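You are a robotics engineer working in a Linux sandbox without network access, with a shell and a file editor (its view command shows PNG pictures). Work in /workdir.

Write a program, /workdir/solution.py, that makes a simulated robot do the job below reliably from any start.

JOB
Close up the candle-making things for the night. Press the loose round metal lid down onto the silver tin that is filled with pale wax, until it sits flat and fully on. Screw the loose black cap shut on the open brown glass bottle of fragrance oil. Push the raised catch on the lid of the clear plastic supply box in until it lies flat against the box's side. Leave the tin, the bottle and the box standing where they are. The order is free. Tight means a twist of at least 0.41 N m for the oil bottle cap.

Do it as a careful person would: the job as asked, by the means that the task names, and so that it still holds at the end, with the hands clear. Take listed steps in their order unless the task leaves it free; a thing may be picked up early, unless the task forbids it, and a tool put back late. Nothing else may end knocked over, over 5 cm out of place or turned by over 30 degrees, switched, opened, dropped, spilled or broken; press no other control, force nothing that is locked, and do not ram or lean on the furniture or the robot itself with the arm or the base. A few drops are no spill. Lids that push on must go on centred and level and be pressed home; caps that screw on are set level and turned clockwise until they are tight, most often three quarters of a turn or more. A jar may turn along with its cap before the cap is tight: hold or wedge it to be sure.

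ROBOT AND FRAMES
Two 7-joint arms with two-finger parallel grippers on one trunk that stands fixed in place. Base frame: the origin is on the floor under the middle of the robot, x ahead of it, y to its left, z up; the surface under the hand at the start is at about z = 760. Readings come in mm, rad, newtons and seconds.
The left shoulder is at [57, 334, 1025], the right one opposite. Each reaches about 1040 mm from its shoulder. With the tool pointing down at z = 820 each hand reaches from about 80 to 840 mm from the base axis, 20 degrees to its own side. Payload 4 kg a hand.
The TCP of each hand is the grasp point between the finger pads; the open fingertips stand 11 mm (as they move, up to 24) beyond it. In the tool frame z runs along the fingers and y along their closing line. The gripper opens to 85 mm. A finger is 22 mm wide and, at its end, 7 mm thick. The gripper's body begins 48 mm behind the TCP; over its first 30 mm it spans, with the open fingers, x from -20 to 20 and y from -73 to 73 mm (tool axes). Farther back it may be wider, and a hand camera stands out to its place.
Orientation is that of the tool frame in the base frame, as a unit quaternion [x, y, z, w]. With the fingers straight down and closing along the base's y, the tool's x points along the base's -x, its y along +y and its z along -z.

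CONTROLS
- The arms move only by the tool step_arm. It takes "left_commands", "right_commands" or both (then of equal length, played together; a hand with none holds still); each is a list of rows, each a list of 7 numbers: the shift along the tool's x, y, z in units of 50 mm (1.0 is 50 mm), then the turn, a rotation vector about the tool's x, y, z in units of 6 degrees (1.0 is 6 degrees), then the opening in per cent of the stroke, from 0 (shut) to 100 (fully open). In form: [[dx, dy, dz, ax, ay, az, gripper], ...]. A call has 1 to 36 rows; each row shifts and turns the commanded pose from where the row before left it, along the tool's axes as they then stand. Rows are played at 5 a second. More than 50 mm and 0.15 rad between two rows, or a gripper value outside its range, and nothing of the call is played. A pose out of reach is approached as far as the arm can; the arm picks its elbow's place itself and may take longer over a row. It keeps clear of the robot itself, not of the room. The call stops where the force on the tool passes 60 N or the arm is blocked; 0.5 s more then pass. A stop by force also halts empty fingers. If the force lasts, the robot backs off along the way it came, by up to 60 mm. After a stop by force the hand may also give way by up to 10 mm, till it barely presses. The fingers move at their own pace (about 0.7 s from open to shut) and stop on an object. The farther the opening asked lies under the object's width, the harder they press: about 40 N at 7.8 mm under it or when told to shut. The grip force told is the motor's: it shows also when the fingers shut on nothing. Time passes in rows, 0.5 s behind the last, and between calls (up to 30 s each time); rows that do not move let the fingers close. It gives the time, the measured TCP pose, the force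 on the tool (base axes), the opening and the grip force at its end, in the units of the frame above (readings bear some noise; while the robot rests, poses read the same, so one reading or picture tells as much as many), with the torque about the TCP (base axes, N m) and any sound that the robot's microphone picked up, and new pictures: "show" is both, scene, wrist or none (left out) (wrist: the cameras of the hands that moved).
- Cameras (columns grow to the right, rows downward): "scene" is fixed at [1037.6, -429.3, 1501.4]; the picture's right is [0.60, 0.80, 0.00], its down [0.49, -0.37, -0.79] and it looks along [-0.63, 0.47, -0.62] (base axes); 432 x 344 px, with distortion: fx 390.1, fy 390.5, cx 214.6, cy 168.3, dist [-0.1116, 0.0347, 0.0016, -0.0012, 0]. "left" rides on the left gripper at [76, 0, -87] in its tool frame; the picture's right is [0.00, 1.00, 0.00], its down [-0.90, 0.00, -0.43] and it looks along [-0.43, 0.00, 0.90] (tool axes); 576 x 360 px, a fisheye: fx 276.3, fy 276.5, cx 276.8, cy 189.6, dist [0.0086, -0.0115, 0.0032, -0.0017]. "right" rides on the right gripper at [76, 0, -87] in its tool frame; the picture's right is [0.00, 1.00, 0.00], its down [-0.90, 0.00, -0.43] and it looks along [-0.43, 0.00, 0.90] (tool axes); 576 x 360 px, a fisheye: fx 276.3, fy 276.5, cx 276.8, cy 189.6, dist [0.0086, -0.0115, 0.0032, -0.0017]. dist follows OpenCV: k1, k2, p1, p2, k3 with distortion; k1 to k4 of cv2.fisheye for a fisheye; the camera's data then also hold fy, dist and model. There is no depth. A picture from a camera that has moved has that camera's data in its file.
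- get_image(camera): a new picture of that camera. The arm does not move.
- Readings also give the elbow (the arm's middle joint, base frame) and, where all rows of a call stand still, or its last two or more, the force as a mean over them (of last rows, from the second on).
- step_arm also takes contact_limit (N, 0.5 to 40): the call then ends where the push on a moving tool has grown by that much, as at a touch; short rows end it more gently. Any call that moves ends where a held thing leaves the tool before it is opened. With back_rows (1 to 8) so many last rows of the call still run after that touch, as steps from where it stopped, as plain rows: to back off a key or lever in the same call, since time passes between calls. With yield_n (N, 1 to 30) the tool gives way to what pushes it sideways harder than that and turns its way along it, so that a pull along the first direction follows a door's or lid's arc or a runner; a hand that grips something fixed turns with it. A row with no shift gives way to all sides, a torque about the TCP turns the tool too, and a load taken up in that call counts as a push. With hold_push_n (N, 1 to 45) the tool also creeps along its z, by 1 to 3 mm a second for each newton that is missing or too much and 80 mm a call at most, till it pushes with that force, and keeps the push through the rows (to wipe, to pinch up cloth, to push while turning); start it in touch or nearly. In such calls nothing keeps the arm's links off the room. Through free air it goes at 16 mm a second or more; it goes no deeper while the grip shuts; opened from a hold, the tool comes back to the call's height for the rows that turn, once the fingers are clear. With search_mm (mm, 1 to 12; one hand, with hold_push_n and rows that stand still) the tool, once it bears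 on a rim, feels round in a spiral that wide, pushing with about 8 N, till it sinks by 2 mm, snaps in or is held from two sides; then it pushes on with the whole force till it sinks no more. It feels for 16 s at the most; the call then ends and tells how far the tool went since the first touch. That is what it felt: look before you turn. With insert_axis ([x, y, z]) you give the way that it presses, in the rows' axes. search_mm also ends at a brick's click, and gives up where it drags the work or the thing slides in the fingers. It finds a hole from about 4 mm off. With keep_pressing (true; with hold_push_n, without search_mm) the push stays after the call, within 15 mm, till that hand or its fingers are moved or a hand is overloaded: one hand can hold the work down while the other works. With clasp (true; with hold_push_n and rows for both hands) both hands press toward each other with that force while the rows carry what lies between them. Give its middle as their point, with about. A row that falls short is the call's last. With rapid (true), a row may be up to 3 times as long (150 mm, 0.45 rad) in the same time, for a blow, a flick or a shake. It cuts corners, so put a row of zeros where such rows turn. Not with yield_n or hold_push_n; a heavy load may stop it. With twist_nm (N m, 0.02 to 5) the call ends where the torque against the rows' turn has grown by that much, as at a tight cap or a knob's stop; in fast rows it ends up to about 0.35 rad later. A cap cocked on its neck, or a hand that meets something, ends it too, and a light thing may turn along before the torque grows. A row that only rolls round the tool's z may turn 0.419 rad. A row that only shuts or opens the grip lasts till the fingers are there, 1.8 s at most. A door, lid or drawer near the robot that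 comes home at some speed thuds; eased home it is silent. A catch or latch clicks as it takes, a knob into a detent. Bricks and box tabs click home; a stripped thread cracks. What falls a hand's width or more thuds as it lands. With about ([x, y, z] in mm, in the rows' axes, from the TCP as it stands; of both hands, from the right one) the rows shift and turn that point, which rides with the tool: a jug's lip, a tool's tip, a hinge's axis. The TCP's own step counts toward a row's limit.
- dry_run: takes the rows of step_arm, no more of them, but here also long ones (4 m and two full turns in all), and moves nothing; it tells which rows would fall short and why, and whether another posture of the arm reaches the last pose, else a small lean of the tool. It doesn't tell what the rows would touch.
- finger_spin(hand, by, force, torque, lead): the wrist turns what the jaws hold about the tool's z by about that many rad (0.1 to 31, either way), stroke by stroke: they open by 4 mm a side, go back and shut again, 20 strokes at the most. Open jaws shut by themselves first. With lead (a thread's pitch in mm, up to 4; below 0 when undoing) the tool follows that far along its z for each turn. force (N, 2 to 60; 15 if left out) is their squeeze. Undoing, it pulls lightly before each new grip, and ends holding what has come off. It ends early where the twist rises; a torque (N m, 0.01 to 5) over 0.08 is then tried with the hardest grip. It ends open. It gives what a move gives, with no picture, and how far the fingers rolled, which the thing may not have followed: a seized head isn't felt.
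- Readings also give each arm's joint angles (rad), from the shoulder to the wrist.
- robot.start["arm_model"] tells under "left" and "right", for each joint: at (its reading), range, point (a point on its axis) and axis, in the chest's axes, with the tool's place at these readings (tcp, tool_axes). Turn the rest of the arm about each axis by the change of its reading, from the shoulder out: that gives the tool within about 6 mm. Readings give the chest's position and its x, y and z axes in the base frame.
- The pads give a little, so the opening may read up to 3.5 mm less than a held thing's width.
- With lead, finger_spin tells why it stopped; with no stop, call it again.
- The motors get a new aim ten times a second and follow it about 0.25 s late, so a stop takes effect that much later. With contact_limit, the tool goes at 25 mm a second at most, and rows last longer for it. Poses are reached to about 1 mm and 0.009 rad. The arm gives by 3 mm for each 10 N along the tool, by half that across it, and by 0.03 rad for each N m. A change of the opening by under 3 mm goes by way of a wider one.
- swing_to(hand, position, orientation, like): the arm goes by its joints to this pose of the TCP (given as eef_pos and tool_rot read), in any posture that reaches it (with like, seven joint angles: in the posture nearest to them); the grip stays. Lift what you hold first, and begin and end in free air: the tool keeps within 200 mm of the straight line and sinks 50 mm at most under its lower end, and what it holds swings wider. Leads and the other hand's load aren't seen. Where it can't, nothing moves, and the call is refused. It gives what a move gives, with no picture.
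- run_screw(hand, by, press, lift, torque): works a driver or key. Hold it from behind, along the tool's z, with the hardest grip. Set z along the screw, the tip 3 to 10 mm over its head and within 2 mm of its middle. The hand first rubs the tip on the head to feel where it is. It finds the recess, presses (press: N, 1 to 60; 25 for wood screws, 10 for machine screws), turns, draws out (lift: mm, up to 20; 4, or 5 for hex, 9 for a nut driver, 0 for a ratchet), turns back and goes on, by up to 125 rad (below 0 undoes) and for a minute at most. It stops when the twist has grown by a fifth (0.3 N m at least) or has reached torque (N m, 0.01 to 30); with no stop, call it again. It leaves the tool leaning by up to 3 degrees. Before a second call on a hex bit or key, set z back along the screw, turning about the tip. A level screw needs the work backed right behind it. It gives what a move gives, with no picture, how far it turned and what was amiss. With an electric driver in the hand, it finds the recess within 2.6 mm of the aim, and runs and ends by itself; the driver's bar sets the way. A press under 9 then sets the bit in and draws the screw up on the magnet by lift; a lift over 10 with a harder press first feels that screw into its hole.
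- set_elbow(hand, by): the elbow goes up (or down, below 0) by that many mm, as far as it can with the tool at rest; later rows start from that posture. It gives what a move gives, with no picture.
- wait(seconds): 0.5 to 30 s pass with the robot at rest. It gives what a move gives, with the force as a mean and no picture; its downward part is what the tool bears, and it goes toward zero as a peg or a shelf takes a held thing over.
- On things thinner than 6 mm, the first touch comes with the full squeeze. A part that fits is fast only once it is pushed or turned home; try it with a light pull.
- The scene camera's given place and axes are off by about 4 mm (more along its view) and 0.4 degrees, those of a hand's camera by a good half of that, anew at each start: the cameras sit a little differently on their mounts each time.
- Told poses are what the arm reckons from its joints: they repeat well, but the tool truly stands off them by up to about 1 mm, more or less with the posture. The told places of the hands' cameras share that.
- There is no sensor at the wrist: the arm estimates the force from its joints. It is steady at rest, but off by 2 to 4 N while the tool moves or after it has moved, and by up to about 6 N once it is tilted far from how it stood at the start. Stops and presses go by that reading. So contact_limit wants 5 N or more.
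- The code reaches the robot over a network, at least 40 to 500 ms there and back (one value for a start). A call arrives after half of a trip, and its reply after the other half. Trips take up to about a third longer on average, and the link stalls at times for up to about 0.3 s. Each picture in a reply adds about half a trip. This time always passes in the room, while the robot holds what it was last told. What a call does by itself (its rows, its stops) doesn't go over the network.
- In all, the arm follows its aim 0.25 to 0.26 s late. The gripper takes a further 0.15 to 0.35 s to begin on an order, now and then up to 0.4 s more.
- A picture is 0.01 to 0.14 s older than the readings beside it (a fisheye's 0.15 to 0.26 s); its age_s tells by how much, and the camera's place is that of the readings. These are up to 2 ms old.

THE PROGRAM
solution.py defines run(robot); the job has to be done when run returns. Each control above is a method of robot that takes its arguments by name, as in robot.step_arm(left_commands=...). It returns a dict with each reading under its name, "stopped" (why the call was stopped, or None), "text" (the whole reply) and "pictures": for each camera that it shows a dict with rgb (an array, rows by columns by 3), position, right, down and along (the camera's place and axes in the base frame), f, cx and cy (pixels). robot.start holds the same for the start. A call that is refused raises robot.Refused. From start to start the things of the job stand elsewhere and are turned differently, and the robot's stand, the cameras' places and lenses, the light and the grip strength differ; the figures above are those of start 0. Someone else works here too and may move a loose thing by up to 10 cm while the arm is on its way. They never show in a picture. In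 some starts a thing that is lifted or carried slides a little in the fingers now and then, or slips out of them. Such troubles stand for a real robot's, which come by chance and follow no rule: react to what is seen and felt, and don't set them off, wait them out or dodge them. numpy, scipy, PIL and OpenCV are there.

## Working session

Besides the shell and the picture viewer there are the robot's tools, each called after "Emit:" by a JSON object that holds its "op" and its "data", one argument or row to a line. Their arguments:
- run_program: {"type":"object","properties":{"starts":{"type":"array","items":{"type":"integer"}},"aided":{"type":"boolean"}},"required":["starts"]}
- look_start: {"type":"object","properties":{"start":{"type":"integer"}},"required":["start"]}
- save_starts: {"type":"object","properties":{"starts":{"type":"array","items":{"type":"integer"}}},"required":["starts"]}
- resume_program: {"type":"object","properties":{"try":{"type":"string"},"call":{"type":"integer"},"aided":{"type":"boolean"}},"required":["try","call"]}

Start 0 reads:
time: 0.0
left_eef_pos: [319.3, 563.5, 1056.0]
left_tool_rot: [0.0, 1.0, 0.0, 0.0]
left_ft_force: [0.0, 0.0, 0.0]
left_torque: [0.0, 0.0, 0.0]
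left_opening: 85.1
left_grasp_force: 0.0
left_joint angles: [-0.597, 0.101, 0.157, 1.719, -0.016, 1.321, -2.384]
left_elbow: [93.0, 359.0, 1443.2]
right_eef_pos: [469.8, -272.2, 1083.3]
right_tool_rot: [-0.001, 1.0, 0.0, 0.0]
right_ft_force: [0.0, 0.0, 0.0]
right_torque: [0.0, 0.0, 0.0]
right_opening: 85.1
right_grasp_force: 0.0
right_joint angles: [-0.641, 0.525, -1.302, 1.426, 0.504, 1.564, 2.517]
right_elbow: [218.9, -461.1, 1392.1]
chest position: [-0.1, 0.0, 1024.9]
chest axes: [[1.0, -0.0002, 0.0], [0.0002, 1.0, 0.0], [0.0, 0.0, 1.0]]
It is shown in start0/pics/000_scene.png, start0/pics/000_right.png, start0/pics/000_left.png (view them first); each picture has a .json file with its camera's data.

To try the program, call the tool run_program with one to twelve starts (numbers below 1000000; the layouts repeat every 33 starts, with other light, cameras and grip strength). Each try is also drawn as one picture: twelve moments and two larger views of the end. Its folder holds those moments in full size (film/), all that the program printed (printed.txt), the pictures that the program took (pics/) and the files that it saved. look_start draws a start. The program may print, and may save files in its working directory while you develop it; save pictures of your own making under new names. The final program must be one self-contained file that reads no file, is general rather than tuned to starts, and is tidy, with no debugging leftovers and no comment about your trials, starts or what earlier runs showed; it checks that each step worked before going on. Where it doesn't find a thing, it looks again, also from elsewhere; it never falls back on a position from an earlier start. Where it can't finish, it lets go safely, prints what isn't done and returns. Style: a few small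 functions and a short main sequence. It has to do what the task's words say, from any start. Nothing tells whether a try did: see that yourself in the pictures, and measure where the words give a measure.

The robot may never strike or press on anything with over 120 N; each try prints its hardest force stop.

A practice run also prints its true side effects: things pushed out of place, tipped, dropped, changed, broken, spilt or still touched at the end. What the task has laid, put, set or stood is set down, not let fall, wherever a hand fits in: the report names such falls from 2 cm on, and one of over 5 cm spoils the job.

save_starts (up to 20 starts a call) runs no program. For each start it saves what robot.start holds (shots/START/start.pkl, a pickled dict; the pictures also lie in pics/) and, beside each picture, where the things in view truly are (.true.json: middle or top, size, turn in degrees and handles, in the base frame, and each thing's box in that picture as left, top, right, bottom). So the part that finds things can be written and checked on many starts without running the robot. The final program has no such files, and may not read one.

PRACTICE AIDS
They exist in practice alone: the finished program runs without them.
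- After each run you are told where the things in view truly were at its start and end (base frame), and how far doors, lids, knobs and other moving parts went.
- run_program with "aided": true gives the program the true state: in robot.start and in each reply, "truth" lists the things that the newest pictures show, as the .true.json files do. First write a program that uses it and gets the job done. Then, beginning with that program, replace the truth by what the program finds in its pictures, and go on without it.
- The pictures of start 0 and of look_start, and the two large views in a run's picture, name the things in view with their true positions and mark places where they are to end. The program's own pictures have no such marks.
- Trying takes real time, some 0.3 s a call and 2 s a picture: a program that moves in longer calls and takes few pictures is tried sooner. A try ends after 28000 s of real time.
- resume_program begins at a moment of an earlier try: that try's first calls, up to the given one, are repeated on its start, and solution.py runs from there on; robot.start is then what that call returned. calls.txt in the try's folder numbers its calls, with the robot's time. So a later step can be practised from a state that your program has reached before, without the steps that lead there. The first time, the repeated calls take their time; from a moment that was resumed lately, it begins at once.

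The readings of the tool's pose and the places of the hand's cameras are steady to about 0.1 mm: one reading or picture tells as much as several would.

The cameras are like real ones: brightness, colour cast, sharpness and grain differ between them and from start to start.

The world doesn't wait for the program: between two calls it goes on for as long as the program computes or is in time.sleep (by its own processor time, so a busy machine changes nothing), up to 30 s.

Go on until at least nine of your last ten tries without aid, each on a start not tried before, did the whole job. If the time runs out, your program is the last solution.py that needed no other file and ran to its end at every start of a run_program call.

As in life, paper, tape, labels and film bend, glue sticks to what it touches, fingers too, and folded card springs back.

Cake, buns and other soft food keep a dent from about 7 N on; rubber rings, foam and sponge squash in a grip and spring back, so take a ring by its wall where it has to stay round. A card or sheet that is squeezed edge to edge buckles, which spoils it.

```bash
cd /workdir; ls -laR . | head -50; cat start0/pics/*.json; nproc; free -g; python3 -V; pip list 2>/dev/null
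```

```text
.:
total 16
drwxr-xr-x  4 agent agent 4096 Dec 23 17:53 .
drwxr-xr-x 22 root  root  4096 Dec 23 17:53 ..
drwxr-xr-x  2 agent agent 4096 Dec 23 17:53 pics
drwxr-xr-x  3 agent agent 4096 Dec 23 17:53 start0

./pics:
total 8
drwxr-xr-x 2 agent agent 4096 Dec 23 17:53 .
drwxr-xr-x 4 agent agent 4096 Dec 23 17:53 ..

./start0:
total 12
drwxr-xr-x 3 agent agent 4096 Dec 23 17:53 .
drwxr-xr-x 4 agent agent 4096 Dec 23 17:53 ..
drwxr-xr-x 2 agent agent 4096 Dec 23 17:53 pics

./start0/pics:
total 952
drwxr-xr-x 2 agent agent   4096 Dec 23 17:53 .
drwxr-xr-x 3 agent agent   4096 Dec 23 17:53 ..
-rw-r--r-- 1 agent agent    271 Jan  1  1970 000_left.json
-rw-r--r-- 1 agent agent 336577 Jan  1  1970 000_left.png
-rw-r--r-- 1 agent agent    269 Jan  1  1970 000_right.json
-rw-r--r-- 1 agent agent 353821 Jan  1  1970 000_right.png
-rw-r--r-- 1 agent agent    275 Jan  1  1970 000_scene.json
-rw-r--r-- 1 agent agent 257988 Jan  1  1970 000_scene.png
{"position": [243.3, 563.3, 1142.6], "right": [-0.0004, 1.0, 0.0015], "down": [0.9027, -0.0003, 0.4303], "along": [0.4303, 0.0016, -0.9027], "f": 276.3, "cx": 276.8, "cy": 189.6, "fy": 276.5, "dist": [0.0086, -0.0115, 0.0032, -0.0017], "model": "fisheye", "age_s": 0.233}{"position": [394.6, -272.0, 1170.2], "right": [-0.001, 1.0, 0.0009], "down": [0.9032, 0.0005, 0.4293], "along": [0.4293, 0.0012, -0.9032], "f": 276.3, "cx": 276.8, "cy": 189.6, "fy": 276.5, "dist": [0.0086, -0.0115, 0.0032, -0.0017], "model": "fisheye", "age_s": 0.23}{"position": [1037.6, -429.3, 1501.4], "right": [0.5997, 0.8003, 0.0], "down": [0.494, -0.3701, -0.7868], "along": [-0.6296, 0.4718, -0.6173], "f": 390.1, "cx": 214.6, "cy": 168.3, "fy": 390.5, "dist": [-0.1116, 0.0347, 0.0016, -0.0012, 0], "model": "radial", "age_s": 0.017}2
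               total        used        free      shared  buff/cache   available
Mem:               3           0           3           0           0           3
Swap:              0           0           0
Python 3.13.15
```

View /workdir/start0/pics/000_scene.png

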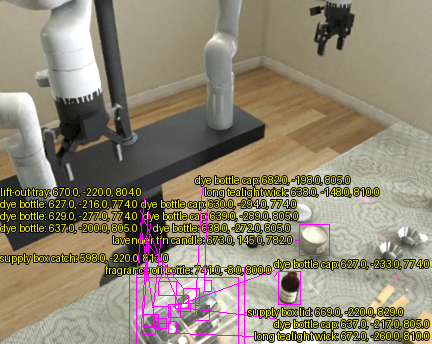

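View /workdir/start0/pics/000_right.png

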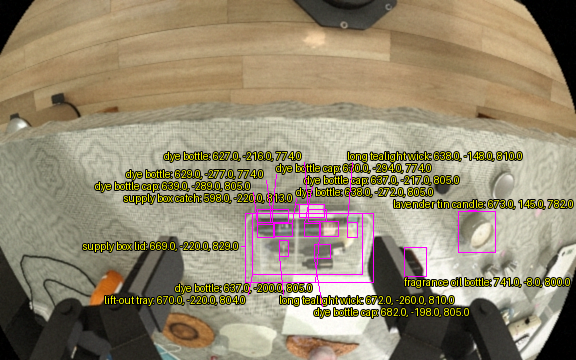

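View /workdir/start0/pics/000_left.png

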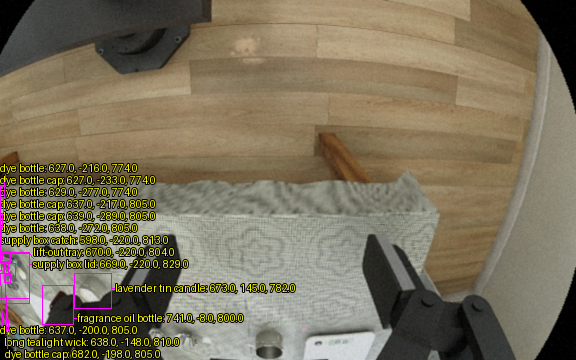

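Emit:
{"op": "save_starts", "data": {
  "starts": [0,1,2,3,4,5,6,7,8,9,10,11,12,13,14,15,16,17,18,19]
}}

```text
shots/0: start.pkl, pics/000_scene.true.json, pics/000_right.true.json, pics/000_left.true.json
shots/1: start.pkl, pics/000_scene.true.json, pics/000_right.true.json, pics/000_left.true.json
shots/2: start.pkl, pics/000_scene.true.json, pics/000_right.true.json, pics/000_left.true.json
shots/3: start.pkl, pics/000_scene.true.json, pics/000_right.true.json, pics/000_left.true.json
shots/4: start.pkl, pics/000_scene.true.json, pics/000_right.true.json, pics/000_left.true.json
shots/5: start.pkl, pics/000_scene.true.json, pics/000_right.true.json, pics/000_left.true.json
shots/6: start.pkl, pics/000_scene.true.json, pics/000_right.true.json, pics/000_left.true.json
shots/7: start.pkl, pics/000_scene.true.json, pics/000_right.true.json, pics/000_left.true.json
shots/8: start.pkl, pics/000_scene.true.json, pics/000_right.true.json, pics/000_left.true.json
shots/9: start.pkl, pics/000_scene.true.json, pics/000_right.true.json, pics/000_left.true.json
shots/10: start.pkl, pics/000_scene.true.json, pics/000_right.true.json, pics/000_left.true.json
shots/11: start.pkl, pics/000_scene.true.json, pics/000_right.true.json, pics/000_left.true.json
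shots/12: start.pkl, pics/000_scene.true.json, pics/000_right.true.json, pics/000_left.true.json
shots/13: start.pkl, pics/000_scene.true.json, pics/000_right.true.json, pics/000_left.true.json
shots/14: start.pkl, pics/000_scene.true.json, pics/000_right.true.json, pics/000_left.true.json
shots/15: start.pkl, pics/000_scene.true.json, pics/000_right.true.json, pics/000_left.true.json
shots/16: start.pkl, pics/000_scene.true.json, pics/000_right.true.json, pics/000_left.true.json
shots/17: start.pkl, pics/000_scene.true.json, pics/000_right.true.json, pics/000_left.true.json
shots/18: start.pkl, pics/000_scene.true.json, pics/000_right.true.json, pics/000_left.true.json
shots/19: start.pkl, pics/000_scene.true.json, pics/000_right.true.json, pics/000_left.true.json
```

Emit:
{"op": "look_start", "data": {
  "start": 1
}}

```text
time: 0.0
left_eef_pos: [306.8, 574.8, 1067.3]
left_tool_rot: [-0.001, 1.0, 0.0, 0.0]
left_ft_force: [0.0, 0.0, 0.0]
left_torque: [0.0, 0.0, 0.0]
left_opening: 85.1
left_grasp_force: 0.0
left_joint angles: [-0.628, 0.093, 0.175, 1.693, -0.016, 1.356, -2.339]
left_elbow: [88.9, 357.7, 1443.9]
right_eef_pos: [420.7, -186.2, 1070.8]
right_tool_rot: [0.0, 1.0, 0.001, 0.001]
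right_ft_force: [0.0, 0.0, 0.0]
right_torque: [0.0, 0.0, 0.0]
right_opening: 85.1
right_grasp_force: 0.1
right_joint angles: [-0.265, 0.284, -0.848, 1.546, 0.215, 1.405, 2.543]
right_elbow: [167.1, -367.0, 1430.0]
chest position: [-0.0, 0.1, 1024.8]
chest axes: [[1.0, -0.0002, 0.0], [0.0002, 1.0, 0.0], [0.0, 0.0, 1.0]]
pictures: runs/002_start1/pics/000_scene.png, runs/002_start1/pics/000_right.png, runs/002_start1/pics/000_left.png
```

Emit:
{"op": "save_starts", "data": {
  "starts": [20,21,22,23,24,25,26,27,28,29,30,31,32]
}}

```text
shots/20: start.pkl, pics/000_scene.true.json, pics/000_right.true.json, pics/000_left.true.json
shots/21: start.pkl, pics/000_scene.true.json, pics/000_right.true.json, pics/000_left.true.json
shots/22: start.pkl, pics/000_scene.true.json, pics/000_right.true.json, pics/000_left.true.json
shots/23: start.pkl, pics/000_scene.true.json, pics/000_right.true.json, pics/000_left.true.json
shots/24: start.pkl, pics/000_scene.true.json, pics/000_right.true.json, pics/000_left.true.json
shots/25: start.pkl, pics/000_scene.true.json, pics/000_right.true.json, pics/000_left.true.json
shots/26: start.pkl, pics/000_scene.true.json, pics/000_right.true.json, pics/000_left.true.json
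shots/27: start.pkl, pics/000_scene.true.json, pics/000_right.true.json, pics/000_left.true.json
shots/28: start.pkl, pics/000_scene.true.json, pics/000_right.true.json, pics/000_left.true.json
shots/29: start.pkl, pics/000_scene.true.json, pics/000_right.true.json, pics/000_left.true.json
shots/30: start.pkl, pics/000_scene.true.json, pics/000_right.true.json, pics/000_left.true.json
shots/31: start.pkl, pics/000_scene.true.json, pics/000_right.true.json, pics/000_left.true.json
shots/32: start.pkl, pics/000_scene.true.json, pics/000_right.true.json, pics/000_left.true.json
```

```bash
cd /workdir; ls -R shots/0; cat shots/0/pics/000_scene.true.json; echo; python3 -c "
import pickle
d=pickle.load(open('shots/0/start.pkl','rb'))
for k,v in d.items():
    if k=='pictures':
        for c,p in v.items(): print(c,{a:(b if a!='rgb' else b.shape) for a,b in p.items()})
    else: print(k,':',v)
"; python3 -c "
import cv2,scipy,numpy,PIL;print(cv2.__version__,scipy.__version__,numpy.__version__,PIL.__version__)
import importlib.metadata as m
print([d.name for d in m.distributions()])"; which gcc g++ cc
```

```text
shots/0:
pics
start.pkl

shots/0/pics:
000_left.json
000_left.png
000_left.true.json
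000_right.json
000_right.png
000_right.true.json
000_scene.json
000_scene.png
000_scene.true.json
{"time_s": 0.0, "things": [{"name": "lavender tin candle", "centre": [673.0, 145.0, 782.0], "size": [64.0, 64.0, 44.0], "yaw": 113.0, "tilt": 0, "foot_top_z": [760.0, 804.0], "box": [299, 224, 329, 255]}, {"name": "fragrance oil bottle", "centre": [741.0, -8.0, 800.0], "size": [40.0, 40.0, 80.0], "yaw": 19.0, "tilt": 0, "foot_top_z": [760.0, 840.0], "box": [278, 271, 300, 304]}, {"name": "supply box catch", "centre": [598.0, -220.0, 813.0], "handles": [[590.0, -220.0, 813.0]], "moves": "turns", "axis": [0.0, 1.0, 0.0], "pivot": [606.0, -220.0, 812.0], "now": 80.0, "shut_open": [0.0, 80.0], "box": [158, 281, 176, 295]}, {"name": "dye bottle", "centre": [638.0, -272.0, 805.0], "size": [20.0, 20.0, 47.0], "yaw": -176.0, "tilt": 90, "foot_top_z": [793.0, 817.0], "box": [153, 306, 170, 323]}, {"name": "dye bottle cap", "centre": [639.0, -289.0, 805.0], "size": [19.0, 19.0, 25.0], "yaw": -176.0, "tilt": 90, "foot_top_z": [794.0, 816.0], "box": [143, 314, 158, 327]}, {"name": "supply box lid", "centre": [669.0, -220.0, 829.0], "handles": [[605.0, -220.0, 815.0]], "moves": "turns", "axis": [0.0, 1.0, 0.0], "pivot": [733.0, -220.0, 809.0], "now": -0.0, "shut_open": [0.0, 115.0], "box": [129, 267, 244, 350]}, {"name": "dye bottle cap", "centre": [637.0, -217.0, 805.0], "size": [19.0, 19.0, 25.0], "yaw": -178.0, "tilt": 90, "foot_top_z": [792.0, 818.0], "box": [175, 295, 188, 308]}, {"name": "dye bottle", "centre": [637.0, -200.0, 805.0], "size": [20.0, 20.0, 47.0], "yaw": -178.0, "tilt": 90, "foot_top_z": [791.0, 819.0], "box": [183, 288, 199, 303]}, {"name": "long tealight wick", "centre": [672.0, -260.0, 810.0], "size": [15.0, 15.0, 30.0], "yaw": -90.0, "tilt": 0, "foot_top_z": [795.0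, 825.0], "box": [168, 321, 176, 333]}, {"name": "dye bottle", "centre": [629.0, -277.0, 774.0], "size": [20.0, 20.0, 47.0], "yaw": 3.0, "tilt": 90, "foot_top_z": [760.0, 788.0], "box": [154, 318, 166, 328]}, {"name": "dye bottle cap", "centre": [630.0, -294.0, 774.0], "size": [19.0, 19.0, 25.0], "yaw": 3.0, "tilt": 90, "foot_top_z": [761.0, 787.0], "box": [141, 326, 155, 334]}, {"name": "dye bottle cap", "centre": [627.0, -233.0, 774.0], "size": [19.0, 19.0, 25.0], "yaw": -178.0, "tilt": 90, "foot_top_z": [761.0, 787.0], "box": [168, 304, 180, 317]}, {"name": "long tealight wick", "centre": [638.0, -148.0, 810.0], "size": [15.0, 15.0, 30.0], "yaw": -90.0, "tilt": 0, "foot_top_z": [795.0, 825.0], "box": [204, 280, 211, 291]}, {"name": "dye bottle", "centre": [627.0, -216.0, 774.0], "size": [20.0, 20.0, 47.0], "yaw": -178.0, "tilt": 90, "foot_top_z": [760.0, 788.0], "box": [178, 303, 190, 311]}, {"name": "lift-out tray", "centre": [670.0, -220.0, 804.0], "size": [178.0, 108.0, 26.0], "yaw": -90.0, "tilt": 0, "foot_top_z": [791.0, 817.0], "box": [136, 277, 238, 350]}, {"name": "dye bottle cap", "centre": [682.0, -198.0, 805.0], "size": [19.0, 19.0, 25.0], "yaw": 12.0, "tilt": 90, "foot_top_z": [794.0, 816.0], "box": [195, 305, 209, 320]}]}
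stopped : None
text : time: 0.0
left_eef_pos: [319.3, 563.5, 1056.0]
left_tool_rot: [0.0, 1.0, 0.0, 0.0]
left_ft_force: [0.0, 0.0, 0.0]
left_torque: [0.0, 0.0, 0.0]
left_opening: 85.1
left_grasp_force: 0.0
left_joint angles: [-0.597, 0.101, 0.157, 1.719, -0.016, 1.321, -2.384]
left_elbow: [93.0, 359.0, 1443.2]
right_eef_pos: [469.8, -272.2, 1083.3]
right_tool_rot: [-0.001, 1.0, 0.0, 0.0]
right_ft_force: [0.0, 0.0, 0.0]
right_torque: [0.0, 0.0, 0.0]
right_opening: 85.1
right_grasp_force: 0.0
right_joint angles: [-0.641, 0.525, -1.302, 1.426, 0.504, 1.564, 2.517]
right_elbow: [218.9, -461.1, 1392.1]
chest position: [-0.1, 0.0, 1024.9]
chest axes: [[1.0, -0.0002, 0.0], [0.0002, 1.0, 0.0], [0.0, 0.0, 1.0]]
time : 0.0
left_eef_pos : [319.3, 563.5, 1056.0]
left_tool_rot : [0.0, 1.0, 0.0, 0.0]
left_ft_force : [0.0, 0.0, 0.0]
left_torque : [0.0, 0.0, 0.0]
left_opening : 85.1
left_grasp_force : 0.0
left_joint angles : [-0.597, 0.101, 0.157, 1.719, -0.016, 1.321, -2.384]
left_elbow : [93.0, 359.0, 1443.2]
right_eef_pos : [469.8, -272.2, 1083.3]
right_tool_rot : [-0.001, 1.0, 0.0, 0.0]
right_ft_force : [0.0, 0.0, 0.0]
right_torque : [0.0, 0.0, 0.0]
right_opening : 85.1
right_grasp_force : 0.0
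right_joint angles : [-0.641, 0.525, -1.302, 1.426, 0.504, 1.564, 2.517]
right_elbow : [218.9, -461.1, 1392.1]
chest position : [-0.1, 0.0, 1024.9]
chest axes : [[1.0, -0.0002, 0.0], [0.0002, 1.0, 0.0], [0.0, 0.0, 1.0]]
scene {'position': array([1037.6, -429.3, 1501.4]), 'right': array([0.5997, 0.8003, 0.    ]), 'down': array([ 0.494 , -0.3701, -0.7868]), 'along': array([-0.6296,  0.4718, -0.6173]), 'f': 390.1, 'cx': 214.6, 'cy': 168.3, 'fy': 390.5, 'dist': array([-0.1116,  0.0347,  0.0016, -0.0012,  0.    ]), 'model': 'radial', 'age_s': 0.017, 'rgb': (344, 432, 3)}
right {'position': array([ 394.6, -272. , 1170.2]), 'right': array([-1.e-03,  1.e+00,  9.e-04]), 'down': array([9.032e-01, 5.000e-04, 4.293e-01]), 'along': array([ 0.4293,  0.0012, -0.9032]), 'f': 276.3, 'cx': 276.8, 'cy': 189.6, 'fy': 276.5, 'dist': array([ 0.0086, -0.0115,  0.0032, -0.0017]), 'model': 'fisheye', 'age_s': 0.23, 'rgb': (360, 576, 3)}
left {'position': array([ 243.3,  563.3, 1142.6]), 'right': array([-4.0e-04,  1.0e+00,  1.5e-03]), 'down': array([ 9.027e-01, -3.000e-04,  4.303e-01]), 'along': array([ 0.4303,  0.0016, -0.9027]), 'f': 276.3, 'cx': 276.8, 'cy': 189.6, 'fy': 276.5, 'dist': array([ 0.0086, -0.0115,  0.0032, -0.0017]), 'model': 'fisheye', 'age_s': 0.233, 'rgb': (360, 576, 3)}
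arm_model : {'left': {'at': [-0.59743, 0.1021, 0.15691, 1.71967, -0.01606, 1.32052, -2.38447], 'range': [[-3.05433, 3.05433], [-2.19911, 2.19911], [-3.05433, 3.05433], [0.03491, 2.53073], [-3.05433, 3.05433], [-2.04204, 2.04204], [-3.05433, 3.05433]], 'point': [[60.0, 330.0, -128.4], [57.0, 334.4, 0.0], [71.1, 351.8, 209.3], [93.2, 359.2, 418.5], [244.3, 493.3, 366.9], [319.0, 563.7, 340.7], [319.1, 563.7, 173.3]], 'axis': [[0.0, 0.0, -1.0], [-0.5625, 0.8268, 0.0], [0.0842, 0.0573, 0.9948], [-0.6841, 0.7292, 0.0159], [0.704, 0.6658, -0.2471], [-0.6871, 0.7266, 0.0003], [0.0003, 0.0006, -1.0]], 'slides': [False, False, False, False, False, False, False], 'tcp': [319.2, 563.8, 31.2], 'tool_axes': [[-1.0, -0.0004, -0.0003], [-0.0004, 1.0, 0.0006], [0.0003, 0.0006, -1.0]]}, 'right': {'at': [-0.64141, 0.525, -1.30254, 1.42663, 0.50405, 1.56434, 2.51694], 'range': [[-3.05433, 3.05433], [-2.19911, 2.19911], [-3.05433, 3.05433], [0.03491, 2.53073], [-3.05433, 3.05433], [-2.04204, 2.04204], [-3.05433, 3.05433]], 'point': [[60.0, -330.0, -128.4], [56.8, -334.3, 0.0], [137.5, -402.5, 182.0], [218.7, -461.1, 367.2], [384.4, -334.4, 368.7], [470.1, -272.2, 368.0], [469.9, -272.1, 200.5]], 'axis': [[0.0, 0.0, 1.0], [0.5983, 0.8013, 0.0], [-0.4017, 0.2999, -0.8653], [-0.51, 0.7115, 0.4834], [-0.8104, -0.5858, 0.0072], [-0.5858, 0.8104, 0.0005], [0.0009, 0.0, 1.0]], 'slides': [False, False, False, False, False, False, False], 'tcp': [469.8, -272.1, 58.5], 'tool_axes': [[-1.0, -0.0012, 0.0009], [-0.0012, 1.0, 0.0], [-0.0009, 0.0, -1.0]]}}
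4.12.0 1.16.1 2.3.5 12.3.0
['opencv-python-headless', 'PyOpenGL', 'scipy', 'pillow', 'fsspec', 'numpy', 'absl-py', 'glfw', 'mujoco', 'etils', 'typing_extensions', 'importlib_resources', 'zipp']which: no gcc in (/usr/local/sbin:/usr/local/bin:/usr/sbin:/usr/bin:/sbin:/bin)
which: no g++ in (/usr/local/sbin:/usr/local/bin:/usr/sbin:/usr/bin:/sbin:/bin)
which: no cc in (/usr/local/sbin:/usr/local/bin:/usr/sbin:/usr/bin:/sbin:/bin)
```

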